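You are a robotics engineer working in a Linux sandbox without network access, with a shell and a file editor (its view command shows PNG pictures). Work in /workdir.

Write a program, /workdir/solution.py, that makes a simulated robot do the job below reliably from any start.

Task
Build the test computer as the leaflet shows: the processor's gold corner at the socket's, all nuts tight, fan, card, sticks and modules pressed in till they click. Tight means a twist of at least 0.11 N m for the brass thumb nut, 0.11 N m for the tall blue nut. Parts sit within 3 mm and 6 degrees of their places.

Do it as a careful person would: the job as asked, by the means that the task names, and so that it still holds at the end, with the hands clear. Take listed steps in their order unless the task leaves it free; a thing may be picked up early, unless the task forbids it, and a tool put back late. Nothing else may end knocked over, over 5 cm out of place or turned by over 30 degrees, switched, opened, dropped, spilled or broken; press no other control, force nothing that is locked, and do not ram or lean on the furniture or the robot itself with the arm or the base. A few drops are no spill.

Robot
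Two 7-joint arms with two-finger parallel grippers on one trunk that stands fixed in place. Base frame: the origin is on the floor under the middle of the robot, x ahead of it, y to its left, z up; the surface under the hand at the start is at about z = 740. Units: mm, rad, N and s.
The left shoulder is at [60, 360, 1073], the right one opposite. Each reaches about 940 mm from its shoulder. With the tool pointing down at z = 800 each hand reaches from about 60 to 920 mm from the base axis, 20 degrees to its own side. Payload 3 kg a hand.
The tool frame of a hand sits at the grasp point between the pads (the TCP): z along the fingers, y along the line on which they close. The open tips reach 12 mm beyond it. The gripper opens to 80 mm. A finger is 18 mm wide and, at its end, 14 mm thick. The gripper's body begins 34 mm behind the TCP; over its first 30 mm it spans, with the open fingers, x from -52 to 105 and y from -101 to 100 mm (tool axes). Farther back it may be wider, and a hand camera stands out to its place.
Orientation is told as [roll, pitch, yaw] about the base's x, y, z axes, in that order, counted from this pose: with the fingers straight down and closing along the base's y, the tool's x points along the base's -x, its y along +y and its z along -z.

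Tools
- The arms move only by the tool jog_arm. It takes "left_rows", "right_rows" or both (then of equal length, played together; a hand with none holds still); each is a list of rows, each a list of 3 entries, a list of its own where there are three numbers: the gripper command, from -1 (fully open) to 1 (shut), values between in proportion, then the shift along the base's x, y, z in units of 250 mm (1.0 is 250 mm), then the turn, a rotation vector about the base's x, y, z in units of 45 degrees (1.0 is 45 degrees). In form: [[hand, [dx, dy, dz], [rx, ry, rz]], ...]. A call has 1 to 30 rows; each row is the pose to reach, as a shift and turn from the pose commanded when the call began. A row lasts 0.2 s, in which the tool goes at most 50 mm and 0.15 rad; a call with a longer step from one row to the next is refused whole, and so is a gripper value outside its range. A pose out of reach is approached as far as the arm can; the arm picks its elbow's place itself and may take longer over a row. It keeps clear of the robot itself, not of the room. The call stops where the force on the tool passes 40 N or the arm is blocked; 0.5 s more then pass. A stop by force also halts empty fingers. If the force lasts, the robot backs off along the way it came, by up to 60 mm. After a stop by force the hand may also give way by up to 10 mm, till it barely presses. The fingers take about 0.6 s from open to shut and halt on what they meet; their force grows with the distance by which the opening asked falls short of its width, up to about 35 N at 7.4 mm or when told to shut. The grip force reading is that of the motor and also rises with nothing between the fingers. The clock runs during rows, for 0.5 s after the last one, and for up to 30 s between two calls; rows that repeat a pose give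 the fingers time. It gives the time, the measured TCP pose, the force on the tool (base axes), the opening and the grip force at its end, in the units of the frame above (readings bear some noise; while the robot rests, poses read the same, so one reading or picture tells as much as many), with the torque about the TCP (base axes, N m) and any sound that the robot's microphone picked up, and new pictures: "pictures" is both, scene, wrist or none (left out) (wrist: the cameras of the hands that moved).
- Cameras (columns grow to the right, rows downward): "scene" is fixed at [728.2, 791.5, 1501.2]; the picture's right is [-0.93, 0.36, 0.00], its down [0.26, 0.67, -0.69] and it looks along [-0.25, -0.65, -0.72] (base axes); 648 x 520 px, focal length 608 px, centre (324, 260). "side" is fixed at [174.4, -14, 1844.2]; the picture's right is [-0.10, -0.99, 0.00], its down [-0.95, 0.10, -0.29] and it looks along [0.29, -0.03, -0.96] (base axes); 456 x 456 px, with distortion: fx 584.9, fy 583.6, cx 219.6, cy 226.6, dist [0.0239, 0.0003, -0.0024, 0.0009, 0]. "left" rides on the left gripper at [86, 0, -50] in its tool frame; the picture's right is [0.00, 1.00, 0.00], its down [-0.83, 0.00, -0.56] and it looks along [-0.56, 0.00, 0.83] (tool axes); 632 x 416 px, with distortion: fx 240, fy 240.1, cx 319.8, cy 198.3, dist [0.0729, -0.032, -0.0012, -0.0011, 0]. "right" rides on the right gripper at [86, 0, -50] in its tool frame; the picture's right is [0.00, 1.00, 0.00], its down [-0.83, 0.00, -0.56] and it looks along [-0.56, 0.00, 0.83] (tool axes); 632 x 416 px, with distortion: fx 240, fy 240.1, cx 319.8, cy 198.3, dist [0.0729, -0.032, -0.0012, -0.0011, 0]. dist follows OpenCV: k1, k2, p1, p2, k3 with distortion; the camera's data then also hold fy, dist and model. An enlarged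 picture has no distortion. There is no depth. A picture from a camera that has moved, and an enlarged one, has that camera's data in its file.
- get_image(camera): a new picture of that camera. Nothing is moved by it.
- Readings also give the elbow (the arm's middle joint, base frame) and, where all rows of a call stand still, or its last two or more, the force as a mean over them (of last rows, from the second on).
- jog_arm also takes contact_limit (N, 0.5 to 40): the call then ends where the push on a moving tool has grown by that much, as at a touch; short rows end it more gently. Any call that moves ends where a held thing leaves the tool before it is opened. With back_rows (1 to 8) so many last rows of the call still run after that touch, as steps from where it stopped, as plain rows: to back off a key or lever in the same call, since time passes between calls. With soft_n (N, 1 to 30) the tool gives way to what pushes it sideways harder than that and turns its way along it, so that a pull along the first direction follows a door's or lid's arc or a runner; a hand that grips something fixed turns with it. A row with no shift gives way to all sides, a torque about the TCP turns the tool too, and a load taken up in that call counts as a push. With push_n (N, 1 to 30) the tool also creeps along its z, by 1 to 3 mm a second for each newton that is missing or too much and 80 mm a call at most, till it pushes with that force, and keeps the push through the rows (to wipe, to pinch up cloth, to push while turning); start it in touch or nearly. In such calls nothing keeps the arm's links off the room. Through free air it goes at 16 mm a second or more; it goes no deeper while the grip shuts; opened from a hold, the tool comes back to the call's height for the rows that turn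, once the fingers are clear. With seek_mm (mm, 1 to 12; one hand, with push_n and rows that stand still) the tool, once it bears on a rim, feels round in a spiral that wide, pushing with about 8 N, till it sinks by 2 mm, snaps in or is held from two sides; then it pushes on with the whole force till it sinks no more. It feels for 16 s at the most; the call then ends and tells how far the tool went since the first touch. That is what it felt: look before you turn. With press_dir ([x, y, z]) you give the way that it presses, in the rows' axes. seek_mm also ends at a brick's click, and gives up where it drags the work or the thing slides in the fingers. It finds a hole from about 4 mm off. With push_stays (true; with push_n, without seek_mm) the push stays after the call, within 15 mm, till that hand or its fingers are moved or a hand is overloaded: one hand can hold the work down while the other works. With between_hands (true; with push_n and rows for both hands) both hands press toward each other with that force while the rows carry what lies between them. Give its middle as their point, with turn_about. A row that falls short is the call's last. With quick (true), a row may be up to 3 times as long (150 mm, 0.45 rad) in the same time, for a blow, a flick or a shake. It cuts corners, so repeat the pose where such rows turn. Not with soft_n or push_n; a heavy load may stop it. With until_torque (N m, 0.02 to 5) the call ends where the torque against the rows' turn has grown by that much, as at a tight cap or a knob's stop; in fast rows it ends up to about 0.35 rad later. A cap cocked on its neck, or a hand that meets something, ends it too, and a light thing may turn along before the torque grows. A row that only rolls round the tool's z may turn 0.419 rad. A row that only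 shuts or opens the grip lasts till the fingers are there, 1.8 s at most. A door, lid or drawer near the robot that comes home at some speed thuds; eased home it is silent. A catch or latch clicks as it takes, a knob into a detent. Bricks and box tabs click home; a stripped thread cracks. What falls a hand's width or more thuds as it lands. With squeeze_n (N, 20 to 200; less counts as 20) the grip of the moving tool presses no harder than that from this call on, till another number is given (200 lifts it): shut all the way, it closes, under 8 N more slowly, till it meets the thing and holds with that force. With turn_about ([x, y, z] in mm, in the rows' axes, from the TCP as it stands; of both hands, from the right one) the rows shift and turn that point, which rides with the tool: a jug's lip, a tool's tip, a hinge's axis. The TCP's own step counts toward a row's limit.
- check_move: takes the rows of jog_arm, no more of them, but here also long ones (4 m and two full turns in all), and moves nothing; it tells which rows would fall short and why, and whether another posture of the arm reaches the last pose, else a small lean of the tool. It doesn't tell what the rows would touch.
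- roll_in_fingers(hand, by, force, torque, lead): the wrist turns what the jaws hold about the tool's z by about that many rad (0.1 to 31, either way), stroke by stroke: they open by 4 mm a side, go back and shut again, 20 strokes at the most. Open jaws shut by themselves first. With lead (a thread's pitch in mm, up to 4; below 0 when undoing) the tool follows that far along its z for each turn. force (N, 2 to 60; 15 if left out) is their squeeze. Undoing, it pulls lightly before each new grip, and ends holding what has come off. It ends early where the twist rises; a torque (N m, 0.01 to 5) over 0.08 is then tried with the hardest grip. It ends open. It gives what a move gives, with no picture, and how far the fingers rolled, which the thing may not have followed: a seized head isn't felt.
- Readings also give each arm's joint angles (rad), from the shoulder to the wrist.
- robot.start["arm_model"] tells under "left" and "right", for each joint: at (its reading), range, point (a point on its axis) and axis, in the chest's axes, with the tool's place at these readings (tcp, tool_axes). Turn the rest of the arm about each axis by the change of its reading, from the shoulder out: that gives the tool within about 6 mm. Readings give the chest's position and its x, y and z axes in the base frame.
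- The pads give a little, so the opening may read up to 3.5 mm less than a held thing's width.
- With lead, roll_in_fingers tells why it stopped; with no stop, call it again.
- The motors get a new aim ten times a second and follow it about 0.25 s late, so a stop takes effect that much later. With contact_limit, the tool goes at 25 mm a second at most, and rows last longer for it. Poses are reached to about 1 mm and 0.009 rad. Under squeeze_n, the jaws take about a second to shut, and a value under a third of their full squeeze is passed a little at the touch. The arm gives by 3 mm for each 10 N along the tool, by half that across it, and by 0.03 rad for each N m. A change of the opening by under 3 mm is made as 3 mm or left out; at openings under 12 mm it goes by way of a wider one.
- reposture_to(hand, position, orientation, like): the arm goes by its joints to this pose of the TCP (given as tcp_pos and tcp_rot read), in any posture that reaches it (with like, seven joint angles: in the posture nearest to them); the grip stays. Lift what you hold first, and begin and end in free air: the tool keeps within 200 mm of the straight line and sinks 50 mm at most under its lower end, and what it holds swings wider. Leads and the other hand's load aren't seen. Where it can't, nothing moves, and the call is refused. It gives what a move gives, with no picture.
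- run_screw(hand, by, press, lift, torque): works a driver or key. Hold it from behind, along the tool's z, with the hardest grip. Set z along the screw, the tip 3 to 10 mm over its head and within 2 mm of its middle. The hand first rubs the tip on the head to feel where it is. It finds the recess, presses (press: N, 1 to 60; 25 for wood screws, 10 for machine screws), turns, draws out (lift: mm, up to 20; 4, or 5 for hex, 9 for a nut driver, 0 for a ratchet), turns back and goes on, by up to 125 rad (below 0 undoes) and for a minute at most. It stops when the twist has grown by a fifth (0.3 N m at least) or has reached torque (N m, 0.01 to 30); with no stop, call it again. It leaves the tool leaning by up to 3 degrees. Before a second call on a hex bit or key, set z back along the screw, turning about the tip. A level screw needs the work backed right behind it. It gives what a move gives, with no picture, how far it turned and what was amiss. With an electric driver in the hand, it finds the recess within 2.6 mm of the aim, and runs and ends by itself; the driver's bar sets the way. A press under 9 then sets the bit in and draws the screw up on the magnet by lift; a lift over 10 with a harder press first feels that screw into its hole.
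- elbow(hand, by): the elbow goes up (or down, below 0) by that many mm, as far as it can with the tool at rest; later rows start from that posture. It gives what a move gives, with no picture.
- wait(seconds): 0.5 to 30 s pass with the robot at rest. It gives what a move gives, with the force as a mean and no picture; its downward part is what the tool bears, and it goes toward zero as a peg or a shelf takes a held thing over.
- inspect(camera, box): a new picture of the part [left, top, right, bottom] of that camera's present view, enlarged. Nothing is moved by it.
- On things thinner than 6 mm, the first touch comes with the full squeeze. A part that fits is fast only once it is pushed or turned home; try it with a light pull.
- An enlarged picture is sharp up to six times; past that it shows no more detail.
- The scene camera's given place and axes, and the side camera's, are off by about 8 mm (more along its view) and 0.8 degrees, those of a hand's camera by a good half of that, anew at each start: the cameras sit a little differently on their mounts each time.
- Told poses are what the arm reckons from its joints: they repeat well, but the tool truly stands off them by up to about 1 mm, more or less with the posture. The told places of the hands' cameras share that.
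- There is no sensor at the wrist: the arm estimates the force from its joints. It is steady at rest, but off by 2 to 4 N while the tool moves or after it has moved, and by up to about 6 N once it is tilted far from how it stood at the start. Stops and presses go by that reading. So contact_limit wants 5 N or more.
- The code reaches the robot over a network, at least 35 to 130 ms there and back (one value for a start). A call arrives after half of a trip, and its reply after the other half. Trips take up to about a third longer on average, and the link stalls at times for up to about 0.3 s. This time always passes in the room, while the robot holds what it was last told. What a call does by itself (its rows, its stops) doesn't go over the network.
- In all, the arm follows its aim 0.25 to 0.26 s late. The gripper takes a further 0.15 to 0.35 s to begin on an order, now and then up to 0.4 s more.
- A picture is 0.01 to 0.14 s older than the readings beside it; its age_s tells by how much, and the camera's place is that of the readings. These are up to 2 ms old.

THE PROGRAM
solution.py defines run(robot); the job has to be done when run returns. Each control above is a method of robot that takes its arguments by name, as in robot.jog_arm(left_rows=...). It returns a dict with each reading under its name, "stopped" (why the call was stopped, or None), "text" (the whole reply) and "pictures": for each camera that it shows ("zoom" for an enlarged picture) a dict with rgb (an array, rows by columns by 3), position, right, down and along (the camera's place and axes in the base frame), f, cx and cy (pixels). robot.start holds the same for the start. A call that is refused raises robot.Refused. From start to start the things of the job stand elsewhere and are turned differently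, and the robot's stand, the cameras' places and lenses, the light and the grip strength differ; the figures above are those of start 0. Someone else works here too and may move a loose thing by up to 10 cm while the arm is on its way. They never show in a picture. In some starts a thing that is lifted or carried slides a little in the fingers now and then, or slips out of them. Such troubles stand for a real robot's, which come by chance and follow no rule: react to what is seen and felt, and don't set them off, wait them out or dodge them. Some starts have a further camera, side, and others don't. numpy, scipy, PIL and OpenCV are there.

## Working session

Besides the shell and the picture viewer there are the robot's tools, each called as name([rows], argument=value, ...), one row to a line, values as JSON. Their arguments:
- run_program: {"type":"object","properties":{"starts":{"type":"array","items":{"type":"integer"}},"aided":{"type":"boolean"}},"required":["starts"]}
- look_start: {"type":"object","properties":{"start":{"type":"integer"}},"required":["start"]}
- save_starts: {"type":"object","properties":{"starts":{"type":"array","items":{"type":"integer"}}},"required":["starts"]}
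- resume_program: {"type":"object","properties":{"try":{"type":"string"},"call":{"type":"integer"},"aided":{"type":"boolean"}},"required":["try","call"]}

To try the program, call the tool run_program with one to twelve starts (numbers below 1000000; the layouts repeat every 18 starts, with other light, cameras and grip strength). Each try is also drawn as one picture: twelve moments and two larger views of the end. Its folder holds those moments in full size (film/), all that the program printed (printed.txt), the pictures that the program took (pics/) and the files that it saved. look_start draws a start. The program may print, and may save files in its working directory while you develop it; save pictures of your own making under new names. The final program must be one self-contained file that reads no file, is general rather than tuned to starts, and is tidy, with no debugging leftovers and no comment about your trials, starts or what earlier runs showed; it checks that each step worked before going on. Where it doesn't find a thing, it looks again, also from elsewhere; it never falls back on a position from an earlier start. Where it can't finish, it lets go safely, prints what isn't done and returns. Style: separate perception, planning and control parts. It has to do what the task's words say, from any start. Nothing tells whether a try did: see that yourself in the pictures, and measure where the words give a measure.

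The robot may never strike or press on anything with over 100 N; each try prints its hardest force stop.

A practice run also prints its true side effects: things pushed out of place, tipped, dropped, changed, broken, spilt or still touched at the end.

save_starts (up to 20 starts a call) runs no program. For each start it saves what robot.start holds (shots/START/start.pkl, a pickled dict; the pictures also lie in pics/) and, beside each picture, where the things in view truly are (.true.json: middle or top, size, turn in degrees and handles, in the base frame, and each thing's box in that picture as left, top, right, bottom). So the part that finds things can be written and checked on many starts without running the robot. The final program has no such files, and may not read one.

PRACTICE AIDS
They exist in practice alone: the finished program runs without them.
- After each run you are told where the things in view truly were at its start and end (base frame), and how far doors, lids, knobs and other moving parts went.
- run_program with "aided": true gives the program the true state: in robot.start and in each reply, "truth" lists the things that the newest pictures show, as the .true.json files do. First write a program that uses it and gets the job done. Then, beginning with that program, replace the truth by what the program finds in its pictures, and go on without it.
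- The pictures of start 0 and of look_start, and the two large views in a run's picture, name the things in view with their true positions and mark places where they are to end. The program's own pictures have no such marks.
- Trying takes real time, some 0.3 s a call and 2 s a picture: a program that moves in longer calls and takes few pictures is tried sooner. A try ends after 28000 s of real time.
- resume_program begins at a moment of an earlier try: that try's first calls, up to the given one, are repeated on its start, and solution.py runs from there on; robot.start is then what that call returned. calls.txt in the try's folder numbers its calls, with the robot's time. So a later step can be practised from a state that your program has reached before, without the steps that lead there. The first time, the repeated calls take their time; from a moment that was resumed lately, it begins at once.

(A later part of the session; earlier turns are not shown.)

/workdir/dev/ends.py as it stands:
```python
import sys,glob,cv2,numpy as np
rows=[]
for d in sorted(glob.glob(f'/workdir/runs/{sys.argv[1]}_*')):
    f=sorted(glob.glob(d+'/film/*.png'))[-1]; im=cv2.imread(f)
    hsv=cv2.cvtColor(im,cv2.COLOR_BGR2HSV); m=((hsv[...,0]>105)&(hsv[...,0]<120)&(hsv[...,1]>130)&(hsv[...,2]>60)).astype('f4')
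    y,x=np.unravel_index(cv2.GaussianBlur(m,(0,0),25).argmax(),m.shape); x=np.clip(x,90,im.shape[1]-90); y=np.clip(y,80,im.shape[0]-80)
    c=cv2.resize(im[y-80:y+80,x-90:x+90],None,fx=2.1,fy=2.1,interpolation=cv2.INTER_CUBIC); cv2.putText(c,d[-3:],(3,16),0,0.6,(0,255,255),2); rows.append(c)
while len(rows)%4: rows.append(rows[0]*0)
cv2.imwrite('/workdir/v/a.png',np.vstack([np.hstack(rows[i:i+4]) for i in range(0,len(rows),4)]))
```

run_program(starts=[251,252,253,254,255,256,257,258,259,260,261,262])

```text
start 251: the program ran to its end; ended at 1492 s after 772 calls; force stops 0; side effects: none; picture: runs/042_start251/film.png
truly, at the start (base frame, mm): small mainboard middle [617.0, 428.0, 768.0], turned 145.0 degrees; orange board spacer middle [642.0, 190.0, 747.0], turned -166.0 degrees; orange board spacer middle [476.0, 325.0, 747.0], turned 133.0 degrees; orange board spacer middle [552.0, 347.0, 747.0], turned 119.0 degrees; orange board spacer middle [559.0, 169.0, 747.0], turned -64.0 degrees; small processor middle [623.0, -160.0, 757.0], turned -90.0 degrees; heat sink middle [521.0, -254.0, 755.0], turned 100.0 degrees; brass thumb nut middle [499.0, 208.0, 747.0], turned 101.0 degrees; brass thumb nut middle [490.0, 87.0, 747.0], turned 169.0 degrees; brass thumb nut middle [495.0, -54.0, 747.0], turned -23.0 degrees; brass thumb nut middle [554.0, 93.0, 747.0], turned -55.0 degrees; tall blue nut middle [547.0, -29.0, 749.0], turned 113.0 degrees; tall blue nut middle [496.0, -149.0, 749.0], turned -131.0 degrees; white sink fan middle [612.0, -265.0, 752.0], turned -87.0 degrees; blue memory stick middle [767.0, -285.0, 762.0], turned -90.0 degrees; blue memory stick middle [725.0, -285.0, 762.0], turned -90.0 degrees
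truly, at the end (base frame, mm): small mainboard middle [676.0, 31.0, 797.0], turned -90.0 degrees; orange board spacer middle [750.0, 126.0, 775.0], turned -119.0 degrees; orange board spacer middle [599.0, -66.0, 775.0], turned 59.0 degrees; orange board spacer middle [599.0, 126.0, 775.0], turned 150.0 degrees; orange board spacer middle [751.0, -65.0, 775.0], turned -108.0 degrees; small processor middle [676.0, 13.0, 790.0], turned -90.0 degrees; heat sink middle [675.0, 12.0, 808.0], turned 90.0 degrees; brass thumb nut middle [598.0, 126.0, 791.0], turned 49.0 degrees; brass thumb nut middle [751.0, -65.0, 791.0], turned 97.0 degrees; brass thumb nut middle [750.0, 127.0, 791.0], turned 33.0 degrees; brass thumb nut middle [599.0, -66.0, 791.0], turned -149.0 degrees; tall blue nut middle [676.0, 63.0, 817.0], turned -44.0 degrees; tall blue nut middle [676.0, -37.0, 817.0], turned -84.0 degrees; white sink fan middle [675.0, 12.0, 827.0], turned -1.0 degrees; blue memory stick middle [630.0, 13.0, 803.0], turned -90.0 degrees; blue memory stick middle [722.0, 13.0, 803.0], turned -90.0 degrees
Trouble: the blue nut slipped out of the fingers.
The computer is built.

start 252: the program ran to its end; ended at 2625 s after 1095 calls; force stops 0; side effects: none; picture: runs/042_start252/film.png
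truly, at the start (base frame, mm): small mainboard middle [594.0, 414.0, 769.0], turned 40.0 degrees; orange board spacer middle [519.0, 255.0, 747.0], turned 14.0 degrees; orange board spacer middle [687.0, 189.0, 747.0], turned -91.0 degrees; orange board spacer middle [483.0, 198.0, 747.0], turned 45.0 degrees; small processor middle [573.0, -160.0, 757.0], turned -90.0 degrees; heat sink middle [474.0, -277.0, 755.0], turned -102.0 degrees; brass thumb nut middle [549.0, 182.0, 747.0], turned 173.0 degrees; brass thumb nut middle [439.0, 43.0, 747.0], turned -76.0 degrees; brass thumb nut middle [458.0, 104.0, 747.0], turned 125.0 degrees; brass thumb nut middle [499.0, 10.0, 747.0], turned 23.0 degrees; tall blue nut middle [430.0, -81.0, 749.0], turned -16.0 degrees; tall blue nut middle [448.0, -34.0, 749.0], turned -148.0 degrees; white sink fan middle [564.0, -283.0, 752.0], turned 117.0 degrees; blue memory stick middle [717.0, -285.0, 762.0], turned -90.0 degrees; blue memory stick middle [675.0, -285.0, 762.0], turned -90.0 degrees; green network card middle [675.0, -152.0, 776.0], turned -90.0 degrees
truly, at the end (base frame, mm): small mainboard middle [629.0, 57.0, 797.0], turned -96.0 degrees; orange board spacer middle [715.0, 144.0, 775.0], turned 65.0 degrees; orange board spacer middle [563.0, 160.0, 775.0], turned -165.0 degrees; orange board spacer middle [695.0, -46.0, 775.0], turned -68.0 degrees; orange board spacer middle [545.0, -32.0, 775.0], turned 13.0 degrees; small processor middle [627.0, 38.0, 790.0], turned -95.0 degrees; heat sink middle [627.0, 39.0, 808.0], turned -95.0 degrees; brass thumb nut middle [715.0, 145.0, 791.0], turned 165.0 degrees; brass thumb nut middle [696.0, -46.0, 791.0], turned -157.0 degrees; brass thumb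 nut middle [563.0, 160.0, 791.0], turned -9.0 degrees; brass thumb nut middle [544.0, -32.0, 791.0], turned -124.0 degrees; tall blue nut middle [622.0, -11.0, 817.0], turned -74.0 degrees; tall blue nut middle [632.0, 89.0, 817.0], turned 23.0 degrees; white sink fan middle [627.0, 39.0, 827.0], turned 175.0 degrees; blue memory stick middle [581.0, 43.0, 803.0], turned -96.0 degrees; blue memory stick middle [673.0, 34.0, 803.0], turned -96.0 degrees
Trouble: the turning was stopped: stopped in row 27 (left hand): the held thing left the tool; the commanded pose is now the measured one.
Trouble: the brass nut is not tight.
Trouble: the brass nut is not tight.
Trouble: the brass nut is not tight.
Trouble: the brass nut slipped out of the fingers.
Trouble: the yellow module slipped out of the fingers.
Trouble: the yellow module slipped out of the fingers.
The computer is built.

start 253: the program ran to its end; ended at 1394 s after 748 calls; force stops 0; side effects: none; picture: runs/042_start253/film.png
truly, at the start (base frame, mm): small mainboard middle [542.0, 294.0, 772.0], turned 114.0 degrees; orange board spacer middle [570.0, 160.0, 747.0], turned 84.0 degrees; orange board spacer middle [439.0, 121.0, 747.0], turned 81.0 degrees; small processor middle [573.0, -210.0, 757.0], turned -90.0 degrees; heat sink middle [548.0, -500.0, 755.0], turned 69.0 degrees; brass thumb nut middle [447.0, 271.0, 747.0], turned 149.0 degrees; brass thumb nut middle [469.0, 164.0, 747.0], turned -169.0 degrees; brass thumb nut middle [464.0, 20.0, 747.0], turned 5.0 degrees; brass thumb nut middle [506.0, 41.0, 747.0], turned -32.0 degrees; tall blue nut middle [466.0, -64.0, 755.0], turned -110.0 degrees; tall blue nut middle [462.0, -150.0, 749.0], turned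 85.0 degrees; white sink fan middle [572.0, -297.0, 752.0], turned -81.0 degrees; blue memory stick middle [717.0, -335.0, 762.0], turned -90.0 degrees; blue memory stick middle [675.0, -335.0, 762.0], turned -90.0 degrees; green network card middle [675.0, -202.0, 776.0], turned -90.0 degrees; yellow power module middle [623.0, -370.0, 764.0], turned -90.0 degrees
truly, at the end (base frame, mm): small mainboard middle [627.0, -22.0, 797.0], turned -91.0 degrees; orange board spacer middle [703.0, 75.0, 775.0], turned 113.0 degrees; orange board spacer middle [550.0, -117.0, 775.0], turned 112.0 degrees; orange board spacer middle [702.0, -118.0, 775.0], turned 4.0 degrees; small processor middle [626.0, -39.0, 790.0], turned -91.0 degrees; heat sink middle [627.0, -40.0, 808.0], turned -90.0 degrees; brass thumb nut middle [549.0, -117.0, 791.0], turned 55.0 degrees; brass thumb nut middle [551.0, 75.0, 791.0], turned 134.0 degrees; brass thumb nut middle [703.0, 74.0, 792.0], turned -124.0 degrees; brass thumb nut middle [701.0, -118.0, 791.0], turned 1.0 degrees; tall blue nut middle [627.0, 10.0, 817.0], turned -88.0 degrees; tall blue nut middle [626.0, -90.0, 817.0], turned 35.0 degrees; white sink fan middle [627.0, -40.0, 827.0], turned 0.0 degrees; blue memory stick middle [581.0, -39.0, 803.0], turned -91.0 degrees; blue memory stick middle [673.0, -40.0, 803.0], turned -91.0 degrees; green network card middle [628.0, 51.0, 817.0], turned -91.0 degrees
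The computer is built.

start 254: the program ran to its end; ended at 1734 s after 877 calls; force stops 0; side effects: none; picture: runs/042_start254/film.png
truly, at the start (base frame, mm): small mainboard middle [699.0, 326.0, 770.0], turned -81.0 degrees; orange board spacer middle [495.0, 168.0, 747.0], turned -155.0 degrees; orange board spacer middle [468.0, 384.0, 747.0], turned 166.0 degrees; orange board spacer middle [430.0, 31.0, 747.0], turned 138.0 degrees; orange board spacer middle [515.0, 222.0, 747.0], turned -162.0 degrees; small processor middle [574.0, -211.0, 757.0], turned -85.0 degrees; heat sink middle [464.0, -296.0, 755.0], turned 179.0 degrees; brass thumb nut middle [559.0, 161.0, 747.0], turned -106.0 degrees; brass thumb nut middle [485.0, 51.0, 747.0], turned -118.0 degrees; brass thumb nut middle [428.0, -22.0, 747.0], turned -108.0 degrees; brass thumb nut middle [484.0, 102.0, 747.0], turned -95.0 degrees; tall blue nut middle [499.0, -122.0, 749.0], turned -102.0 degrees; tall blue nut middle [482.0, -179.0, 749.0], turned 131.0 degrees; white sink fan middle [571.0, -314.0, 752.0], turned -86.0 degrees; blue memory stick middle [717.0, -335.0, 762.0], turned -90.0 degrees; blue memory stick middle [675.0, -335.0, 762.0], turned -90.0 degrees
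truly, at the end (base frame, mm): small mainboard middle [627.0, -21.0, 797.0], turned -90.0 degrees; orange board spacer middle [702.0, -118.0, 775.0], turned 114.0 degrees; orange board spacer middle [550.0, -117.0, 775.0], turned 45.0 degrees; orange board spacer middle [702.0, 75.0, 775.0], turned 153.0 degrees; orange board spacer middle [551.0, 76.0, 775.0], turned 167.0 degrees; small processor middle [627.0, -39.0, 790.0], turned -90.0 degrees; heat sink middle [627.0, -39.0, 808.0], turned -90.0 degrees; brass thumb nut middle [550.0, -117.0, 791.0], turned -137.0 degrees; brass thumb nut middle [702.0, -118.0, 791.0], turned 63.0 degrees; brass thumb nut middle [703.0, 74.0, 791.0], turned -116.0 degrees; brass thumb nut middle [551.0, 75.0, 791.0], turned -172.0 degrees; tall blue nut middle [627.0, -89.0, 817.0], turned 42.0 degrees; tall blue nut middle [627.0, 11.0, 817.0], turned -93.0 degrees; white sink fan middle [627.0, -39.0, 827.0], turned 0.0 degrees; blue memory stick middle [581.0, -39.0, 803.0], turned -90.0 degrees; blue memory stick middle [673.0, -40.0, 803.0], turned -90.0 degrees
Trouble: the fingers did not get the spacer.
Trouble: the brass nut slipped out of the fingers.
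Trouble: the yellow module slipped out of the fingers.
The computer is built.

start 255: the program ran to its end; ended at 1592 s after 791 calls; force stops 0; side effects: none; picture: runs/042_start255/film.png
truly, at the start (base frame, mm): small mainboard middle [484.0, 242.0, 771.0], turned -10.0 degrees; orange board spacer middle [677.0, 195.0, 747.0], turned 171.0 degrees; orange board spacer middle [553.0, 365.0, 747.0], turned -87.0 degrees; orange board spacer middle [407.0, 341.0, 747.0], turned -119.0 degrees; small processor middle [523.0, -210.0, 757.0], turned -90.0 degrees; heat sink middle [417.0, -283.0, 755.0], turned -41.0 degrees; brass thumb nut middle [443.0, 108.0, 747.0], turned -78.0 degrees; brass thumb nut middle [457.0, 69.0, 747.0], turned -96.0 degrees; brass thumb nut middle [409.0, 60.0, 747.0], turned -56.0 degrees; brass thumb nut middle [455.0, -9.0, 747.0], turned 113.0 degrees; tall blue nut middle [448.0, -56.0, 755.0], turned -68.0 degrees; tall blue nut middle [422.0, -146.0, 749.0], turned 171.0 degrees; white sink fan middle [520.0, -300.0, 752.0], turned -90.0 degrees; blue memory stick middle [667.0, -335.0, 762.0], turned -90.0 degrees; blue memory stick middle [625.0, -335.0, 762.0], turned -90.0 degrees; green network card middle [625.0, -202.0, 776.0], turned -90.0 degrees
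truly, at the end (base frame, mm): small mainboard middle [572.0, -19.0, 797.0], turned -91.0 degrees; orange board spacer middle [651.0, 75.0, 775.0], turned 169.0 degrees; orange board spacer middle [647.0, -117.0, 775.0], turned -43.0 degrees; orange board spacer middle [499.0, 78.0, 775.0], turned 167.0 degrees; orange board spacer middle [495.0, -114.0, 775.0], turned 163.0 degrees; small processor middle [572.0, -37.0, 790.0], turned -91.0 degrees; heat sink middle [572.0, -38.0, 808.0], turned 89.0 degrees; brass thumb nut middle [647.0, -117.0, 791.0], turned -166.0 degrees; brass thumb nut middle [499.0, 78.0, 791.0], turned -35.0 degrees; brass thumb nut middle [651.0, 75.0, 791.0], turned -94.0 degrees; brass thumb nut middle [495.0, -114.0, 791.0], turned 117.0 degrees; tall blue nut middle [573.0, 13.0, 817.0], turned -136.0 degrees; tall blue nut middle [571.0, -87.0, 817.0], turned -18.0 degrees; white sink fan middle [572.0, -38.0, 827.0], turned -1.0 degrees; blue memory stick middle [618.0, -38.0, 803.0], turned -91.0 degrees; blue memory stick middle [526.0, -36.0, 803.0], turned -91.0 degrees
Trouble: the brass nut is not where it was.
The computer is built.

start 256: the program ran to its end; ended at 1559 s after 804 calls; force stops 0; side effects: none; picture: runs/042_start256/film.png
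truly, at the start (base frame, mm): small mainboard middle [658.0, 381.0, 772.0], turned 160.0 degrees; orange board spacer middle [674.0, 184.0, 747.0], turned 101.0 degrees; orange board spacer middle [560.0, 169.0, 747.0], turned 20.0 degrees; orange board spacer middle [482.0, 265.0, 747.0], turned -75.0 degrees; orange board spacer middle [807.0, 385.0, 747.0], turned -117.0 degrees; small processor middle [623.0, -160.0, 757.0], turned -90.0 degrees; heat sink middle [513.0, -330.0, 755.0], turned 109.0 degrees; brass thumb nut middle [601.0, 200.0, 747.0], turned -174.0 degrees; brass thumb nut middle [511.0, 39.0, 747.0], turned -104.0 degrees; brass thumb nut middle [499.0, 175.0, 747.0], turned -56.0 degrees; brass thumb nut middle [560.0, 98.0, 747.0], turned -101.0 degrees; tall blue nut middle [466.0, 41.0, 749.0], turned 121.0 degrees; tall blue nut middle [524.0, -103.0, 749.0], turned -9.0 degrees; white sink fan middle [622.0, -226.0, 752.0], turned -98.0 degrees; blue memory stick middle [767.0, -285.0, 762.0], turned -90.0 degrees; blue memory stick middle [725.0, -285.0, 762.0], turned -90.0 degrees
truly, at the end (base frame, mm): small mainboard middle [672.0, 29.0, 797.0], turned -91.0 degrees; orange board spacer middle [598.0, 126.0, 775.0], turned -20.0 degrees; orange board spacer middle [747.0, -68.0, 775.0], turned -86.0 degrees; orange board spacer middle [595.0, -64.0, 775.0], turned -116.0 degrees; orange board spacer middle [750.0, 124.0, 775.0], turned -116.0 degrees; small processor middle [672.0, 11.0, 790.0], turned -91.0 degrees; heat sink middle [671.0, 11.0, 808.0], turned 89.0 degrees; brass thumb nut middle [750.0, 124.0, 791.0], turned 160.0 degrees; brass thumb nut middle [746.0, -68.0, 791.0], turned -116.0 degrees; brass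 thumb nut middle [598.0, 127.0, 791.0], turned -66.0 degrees; brass thumb nut middle [594.0, -65.0, 791.0], turned 127.0 degrees; tall blue nut middle [670.0, -39.0, 817.0], turned -176.0 degrees; tall blue nut middle [673.0, 61.0, 817.0], turned 32.0 degrees; white sink fan middle [671.0, 11.0, 827.0], turned -1.0 degrees; blue memory stick middle [626.0, 12.0, 803.0], turned -91.0 degrees; blue memory stick middle [718.0, 10.0, 803.0], turned -91.0 degrees
Trouble: the fingers did not get the spacer.
Trouble: the processor slipped out of the fingers.
The computer is built.

start 257: the program ran to its end; ended at 1440 s after 752 calls; force stops 0; side effects: none; picture: runs/042_start257/film.png
truly, at the start (base frame, mm): small mainboard middle [582.0, 303.0, 768.0], turned -161.0 degrees; orange board spacer middle [637.0, 204.0, 747.0], turned -93.0 degrees; orange board spacer middle [557.0, 412.0, 747.0], turned -145.0 degrees; orange board spacer middle [524.0, 385.0, 747.0], turned 165.0 degrees; orange board spacer middle [610.0, 451.0, 747.0], turned -9.0 degrees; small processor middle [623.0, -160.0, 757.0], turned -90.0 degrees; heat sink middle [510.0, -237.0, 755.0], turned 11.0 degrees; brass thumb nut middle [471.0, 164.0, 747.0], turned 177.0 degrees; brass thumb nut middle [466.0, 128.0, 747.0], turned -54.0 degrees; brass thumb nut middle [519.0, 82.0, 747.0], turned 77.0 degrees; brass thumb nut middle [535.0, 15.0, 747.0], turned -90.0 degrees; tall blue nut middle [502.0, -46.0, 749.0], turned 39.0 degrees; tall blue nut middle [510.0, -99.0, 749.0], turned 34.0 degrees; white sink fan middle [620.0, -250.0, 752.0], turned -90.0 degrees; blue memory stick middle [767.0, -285.0, 762.0], turned -90.0 degrees; blue memory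 stick middle [725.0, -285.0, 762.0], turned -90.0 degrees
truly, at the end (base frame, mm): small mainboard middle [677.0, 30.0, 797.0], turned -91.0 degrees; orange board spacer middle [752.0, 126.0, 775.0], turned -65.0 degrees; orange board spacer middle [599.0, -65.0, 775.0], turned 169.0 degrees; orange board spacer middle [601.0, 127.0, 775.0], turned 151.0 degrees; orange board spacer middle [751.0, -66.0, 775.0], turned 81.0 degrees; small processor middle [677.0, 12.0, 790.0], turned -91.0 degrees; heat sink middle [677.0, 11.0, 808.0], turned 90.0 degrees; brass thumb nut middle [601.0, 127.0, 791.0], turned 101.0 degrees; brass thumb nut middle [599.0, -65.0, 791.0], turned -108.0 degrees; brass thumb nut middle [751.0, -66.0, 791.0], turned -64.0 degrees; brass thumb nut middle [753.0, 126.0, 791.0], turned -27.0 degrees; tall blue nut middle [677.0, 62.0, 817.0], turned 19.0 degrees; tall blue nut middle [676.0, -38.0, 817.0], turned 19.0 degrees; white sink fan middle [677.0, 11.0, 827.0], turned -1.0 degrees; blue memory stick middle [631.0, 12.0, 803.0], turned -91.0 degrees; blue memory stick middle [723.0, 11.0, 803.0], turned -91.0 degrees
The computer is built.

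start 258: the program ran to its end; ended at 1370 s after 696 calls; force stops 0; side effects: none; picture: runs/042_start258/film.png
truly, at the start (base frame, mm): small mainboard middle [454.0, 246.0, 765.0], turned 89.0 degrees; orange board spacer middle [568.0, 76.0, 747.0], turned 127.0 degrees; orange board spacer middle [404.0, 114.0, 747.0], turned 77.0 degrees; orange board spacer middle [669.0, 200.0, 747.0], turned -137.0 degrees; orange board spacer middle [383.0, 6.0, 747.0], turned -43.0 degrees; small processor middle [523.0, -260.0, 757.0], turned -90.0 degrees; heat sink middle [408.0, -328.0, 755.0], turned 125.0 degrees; brass thumb nut middle [504.0, 94.0, 747.0], turned 163.0 degrees; brass thumb nut middle [457.0, 48.0, 747.0], turned -26.0 degrees; brass thumb nut middle [446.0, -36.0, 747.0], turned -86.0 degrees; brass thumb nut middle [415.0, 43.0, 747.0], turned -1.0 degrees; tall blue nut middle [451.0, -181.0, 749.0], turned -45.0 degrees; tall blue nut middle [365.0, -121.0, 749.0], turned 76.0 degrees; white sink fan middle [524.0, -376.0, 752.0], turned -93.0 degrees; blue memory stick middle [667.0, -385.0, 762.0], turned -90.0 degrees; blue memory stick middle [625.0, -385.0, 762.0], turned -90.0 degrees
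truly, at the end (base frame, mm): small mainboard middle [577.0, -70.0, 797.0], turned -90.0 degrees; orange board spacer middle [652.0, -166.0, 775.0], turned 37.0 degrees; orange board spacer middle [502.0, 26.0, 775.0], turned 76.0 degrees; orange board spacer middle [652.0, 26.0, 775.0], turned -120.0 degrees; orange board spacer middle [499.0, -165.0, 775.0], turned -74.0 degrees; small processor middle [577.0, -87.0, 790.0], turned -90.0 degrees; heat sink middle [577.0, -88.0, 808.0], turned -90.0 degrees; brass thumb nut middle [653.0, 26.0, 791.0], turned -169.0 degrees; brass thumb nut middle [652.0, -166.0, 791.0], turned -154.0 degrees; brass thumb nut middle [500.0, -165.0, 791.0], turned -39.0 degrees; brass thumb nut middle [501.0, 27.0, 791.0], turned -52.0 degrees; tall blue nut middle [576.0, -138.0, 817.0], turned -72.0 degrees; tall blue nut middle [577.0, -38.0, 817.0], turned 19.0 degrees; white sink fan middle [577.0, -88.0, 827.0], turned -90.0 degrees; blue memory stick middle [623.0, -88.0, 803.0], turned -90.0 degrees; blue memory stick middle [531.0, -87.0, 803.0], turned -90.0 degrees
The computer is built.

start 259: the program ran to its end; ended at 1483 s after 735 calls; force stops 0; side effects: none; picture: runs/042_start259/film.png
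truly, at the start (base frame, mm): small mainboard middle [517.0, 312.0, 768.0], turned -110.0 degrees; orange board spacer middle [399.0, 89.0, 747.0], turned -153.0 degrees; orange board spacer middle [693.0, 225.0, 747.0], turned -109.0 degrees; orange board spacer middle [546.0, 96.0, 747.0], turned -30.0 degrees; small processor middle [528.0, -259.0, 757.0], turned -84.0 degrees; heat sink middle [411.0, -292.0, 755.0], turned -85.0 degrees; brass thumb nut middle [389.0, -23.0, 747.0], turned 42.0 degrees; brass thumb nut middle [392.0, 23.0, 747.0], turned -103.0 degrees; brass thumb nut middle [449.0, 27.0, 747.0], turned -25.0 degrees; brass thumb nut middle [417.0, -87.0, 747.0], turned -72.0 degrees; tall blue nut middle [462.0, -149.0, 749.0], turned 35.0 degrees; tall blue nut middle [404.0, -156.0, 749.0], turned 90.0 degrees; white sink fan middle [495.0, -368.0, 752.0], turned 77.0 degrees; blue memory stick middle [667.0, -385.0, 762.0], turned -90.0 degrees; blue memory stick middle [625.0, -385.0, 762.0], turned -90.0 degrees; green network card middle [625.0, -252.0, 776.0], turned -90.0 degrees
truly, at the end (base frame, mm): small mainboard middle [574.0, -72.0, 797.0], turned -91.0 degrees; orange board spacer middle [500.0, 25.0, 775.0], turned -168.0 degrees; orange board spacer middle [651.0, 23.0, 775.0], turned -76.0 degrees; orange board spacer middle [497.0, -168.0, 775.0], turned 160.0 degrees; orange board spacer middle [649.0, -168.0, 775.0], turned -120.0 degrees; small processor middle [574.0, -90.0, 790.0], turned -91.0 degrees; heat sink middle [574.0, -91.0, 808.0], turned -91.0 degrees; brass thumb nut middle [497.0, -167.0, 791.0], turned 15.0 degrees; brass thumb nut middle [499.0, 25.0, 791.0], turned -168.0 degrees; brass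 thumb nut middle [649.0, -169.0, 791.0], turned -157.0 degrees; brass thumb nut middle [651.0, 23.0, 791.0], turned -117.0 degrees; tall blue nut middle [575.0, -40.0, 817.0], turned 3.0 degrees; tall blue nut middle [573.0, -140.0, 817.0], turned 2.0 degrees; white sink fan middle [574.0, -91.0, 827.0], turned 179.0 degrees; blue memory stick middle [620.0, -91.0, 803.0], turned -91.0 degrees; blue memory stick middle [528.0, -90.0, 803.0], turned -91.0 degrees
Trouble: the spacer is not where it was.
The computer is built.

start 260: the program ran to its end; ended at 1415 s after 727 calls; force stops 0; side effects: none; picture: runs/042_start260/film.png
truly, at the start (base frame, mm): small mainboard middle [738.0, 298.0, 772.0], turned 93.0 degrees; orange board spacer middle [593.0, 97.0, 747.0], turned 107.0 degrees; orange board spacer middle [541.0, 351.0, 747.0], turned -45.0 degrees; orange board spacer middle [549.0, -62.0, 747.0], turned 50.0 degrees; small processor middle [674.0, -213.0, 757.0], turned -89.0 degrees; heat sink middle [574.0, -272.0, 755.0], turned 89.0 degrees; brass thumb nut middle [567.0, 227.0, 747.0], turned 164.0 degrees; brass thumb nut middle [524.0, 73.0, 747.0], turned -57.0 degrees; brass thumb nut middle [582.0, -121.0, 747.0], turned -98.0 degrees; brass thumb nut middle [599.0, -71.0, 747.0], turned 38.0 degrees; tall blue nut middle [538.0, -131.0, 749.0], turned -118.0 degrees; tall blue nut middle [598.0, -181.0, 749.0], turned 18.0 degrees; white sink fan middle [665.0, -310.0, 752.0], turned -88.0 degrees; blue memory stick middle [817.0, -335.0, 762.0], turned -90.0 degrees; blue memory stick middle [775.0, -335.0, 762.0], turned -90.0 degrees; green network card middle [775.0, -202.0, 776.0], turned -90.0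 degrees
truly, at the end (base frame, mm): small mainboard middle [724.0, -17.0, 797.0], turned -91.0 degrees; orange board spacer middle [646.0, -112.0, 775.0], turned 40.0 degrees; orange board spacer middle [798.0, -114.0, 775.0], turned 1.0 degrees; orange board spacer middle [650.0, 80.0, 775.0], turned -91.0 degrees; orange board spacer middle [802.0, 78.0, 775.0], turned 125.0 degrees; small processor middle [724.0, -35.0, 790.0], turned -90.0 degrees; heat sink middle [724.0, -36.0, 808.0], turned 90.0 degrees; brass thumb nut middle [647.0, -112.0, 791.0], turned 98.0 degrees; brass thumb nut middle [799.0, -115.0, 791.0], turned -163.0 degrees; brass thumb nut middle [649.0, 79.0, 791.0], turned -88.0 degrees; brass thumb nut middle [801.0, 77.0, 791.0], turned -7.0 degrees; tall blue nut middle [723.0, -85.0, 817.0], turned 173.0 degrees; tall blue nut middle [725.0, 15.0, 817.0], turned 38.0 degrees; white sink fan middle [724.0, -36.0, 827.0], turned -1.0 degrees; blue memory stick middle [678.0, -34.0, 803.0], turned -91.0 degrees; blue memory stick middle [770.0, -36.0, 803.0], turned -91.0 degrees
The computer is built.

start 261: the program ran to its end; ended at 1542 s after 787 calls; force stops 0; side effects: none; picture: runs/042_start261/film.png
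truly, at the start (base frame, mm): small mainboard middle [581.0, 295.0, 772.0], turned -154.0 degrees; orange board spacer middle [520.0, 211.0, 747.0], turned 23.0 degrees; orange board spacer middle [459.0, 115.0, 747.0], turned 20.0 degrees; orange board spacer middle [525.0, 176.0, 747.0], turned 105.0 degrees; orange board spacer middle [534.0, 126.0, 747.0], turned 18.0 degrees; small processor middle [575.0, -260.0, 757.0], turned -88.0 degrees; heat sink middle [468.0, -356.0, 755.0], turned 79.0 degrees; brass thumb nut middle [480.0, 39.0, 747.0], turned -42.0 degrees; brass thumb nut middle [471.0, -85.0, 747.0], turned -22.0 degrees; brass thumb nut middle [526.0, 83.0, 747.0], turned -105.0 degrees; brass thumb nut middle [494.0, -26.0, 747.0], turned -169.0 degrees; tall blue nut middle [460.0, -129.0, 749.0], turned 179.0 degrees; tall blue nut middle [474.0, -216.0, 749.0], turned -159.0 degrees; white sink fan middle [571.0, -326.0, 752.0], turned -93.0 degrees; blue memory stick middle [717.0, -385.0, 762.0], turned -90.0 degrees; blue memory stick middle [675.0, -385.0, 762.0], turned -90.0 degrees
truly, at the end (base frame, mm): small mainboard middle [626.0, -72.0, 797.0], turned -91.0 degrees; orange board spacer middle [549.0, -168.0, 775.0], turned -9.0 degrees; orange board spacer middle [700.0, -168.0, 775.0], turned -70.0 degrees; orange board spacer middle [550.0, 24.0, 775.0], turned 29.0 degrees; orange board spacer middle [702.0, 24.0, 775.0], turned 109.0 degrees; small processor middle [625.0, -90.0, 790.0], turned -90.0 degrees; heat sink middle [626.0, -90.0, 808.0], turned 89.0 degrees; brass thumb nut middle [701.0, -169.0, 791.0], turned -149.0 degrees; brass thumb nut middle [549.0, -167.0, 791.0], turned -18.0 degrees; brass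 thumb nut middle [702.0, 23.0, 791.0], turned -110.0 degrees; brass thumb nut middle [550.0, 25.0, 791.0], turned 75.0 degrees; tall blue nut middle [626.0, -40.0, 817.0], turned -17.0 degrees; tall blue nut middle [625.0, -140.0, 817.0], turned -89.0 degrees; white sink fan middle [626.0, -90.0, 827.0], turned 0.0 degrees; blue memory stick middle [580.0, -89.0, 803.0], turned -91.0 degrees; blue memory stick middle [672.0, -90.0, 803.0], turned -91.0 degrees
The computer is built.

start 262: the program ran to its end; ended at 1621 s after 812 calls; force stops 0; side effects: none; picture: runs/042_start262/film.png
truly, at the start (base frame, mm): small mainboard middle [740.0, 210.0, 772.0], turned -2.0 degrees; orange board spacer middle [597.0, 26.0, 747.0], turned 100.0 degrees; orange board spacer middle [626.0, 264.0, 747.0], turned -132.0 degrees; orange board spacer middle [611.0, 70.0, 747.0], turned -154.0 degrees; orange board spacer middle [553.0, -62.0, 747.0], turned 94.0 degrees; small processor middle [673.0, -310.0, 757.0], turned -90.0 degrees; heat sink middle [558.0, -427.0, 755.0], turned 90.0 degrees; brass thumb nut middle [683.0, 43.0, 747.0], turned -144.0 degrees; brass thumb nut middle [546.0, -130.0, 747.0], turned 20.0 degrees; brass thumb nut middle [602.0, -32.0, 747.0], turned -5.0 degrees; brass thumb nut middle [590.0, -177.0, 747.0], turned 93.0 degrees; tall blue nut middle [538.0, -187.0, 749.0], turned 66.0 degrees; tall blue nut middle [587.0, -312.0, 749.0], turned -8.0 degrees; white sink fan middle [671.0, -378.0, 752.0], turned -90.0 degrees; blue memory stick middle [817.0, -435.0, 762.0], turned -90.0 degrees; blue memory stick middle [775.0, -435.0, 762.0], turned -90.0 degrees
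truly, at the end (base frame, mm): small mainboard middle [726.0, -124.0, 797.0], turned -90.0 degrees; orange board spacer middle [801.0, -220.0, 775.0], turned 56.0 degrees; orange board spacer middle [650.0, -27.0, 775.0], turned 168.0 degrees; orange board spacer middle [802.0, -27.0, 775.0], turned 130.0 degrees; orange board spacer middle [649.0, -219.0, 775.0], turned 74.0 degrees; small processor middle [726.0, -142.0, 790.0], turned -90.0 degrees; heat sink middle [726.0, -142.0, 808.0], turned 90.0 degrees; brass thumb nut middle [802.0, -28.0, 791.0], turned 112.0 degrees; brass thumb nut middle [650.0, -27.0, 791.0], turned 25.0 degrees; brass thumb nut middle [801.0, -220.0, 791.0], turned -140.0 degrees; brass thumb nut middle [649.0, -219.0, 791.0], turned 116.0 degrees; tall blue nut middle [726.0, -92.0, 817.0], turned 93.0 degrees; tall blue nut middle [725.0, -192.0, 817.0], turned -129.0 degrees; white sink fan middle [726.0, -142.0, 827.0], turned 0.0 degrees; blue memory stick middle [680.0, -141.0, 803.0], turned -90.0 degrees; blue memory stick middle [772.0, -142.0, 803.0], turned -90.0 degrees
Trouble: the fingers did not get the spacer.
The computer is built.
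```

```bash
cd /workdir; ls runs/042_start258; python3 dev/ends.py 042
```

```text
calls.txt
film
film.png
pics
printed.txt
solution.py
```

```bash
cd /workdir && grep -n -i "fan" solution.py | head -40; cat runs/042_start258/printed.txt | head -40
```

```text
403:FAN = Kind('fan', 1, [
448:KINDS = [BOARD, FRAME, STICK, CARD, YELLOW, FAN, SINK, PROCESSOR, RED, PURPLE, BLUE_NUT, BRASS_NUT, SPACER]
453:SQUAT = [PROCESSOR, SINK, FAN]
484:    [Place(FAN, SOCKET, SINK_LEVEL + SINK_TOP, 5, 3, 'press')],
The computer is built.
```

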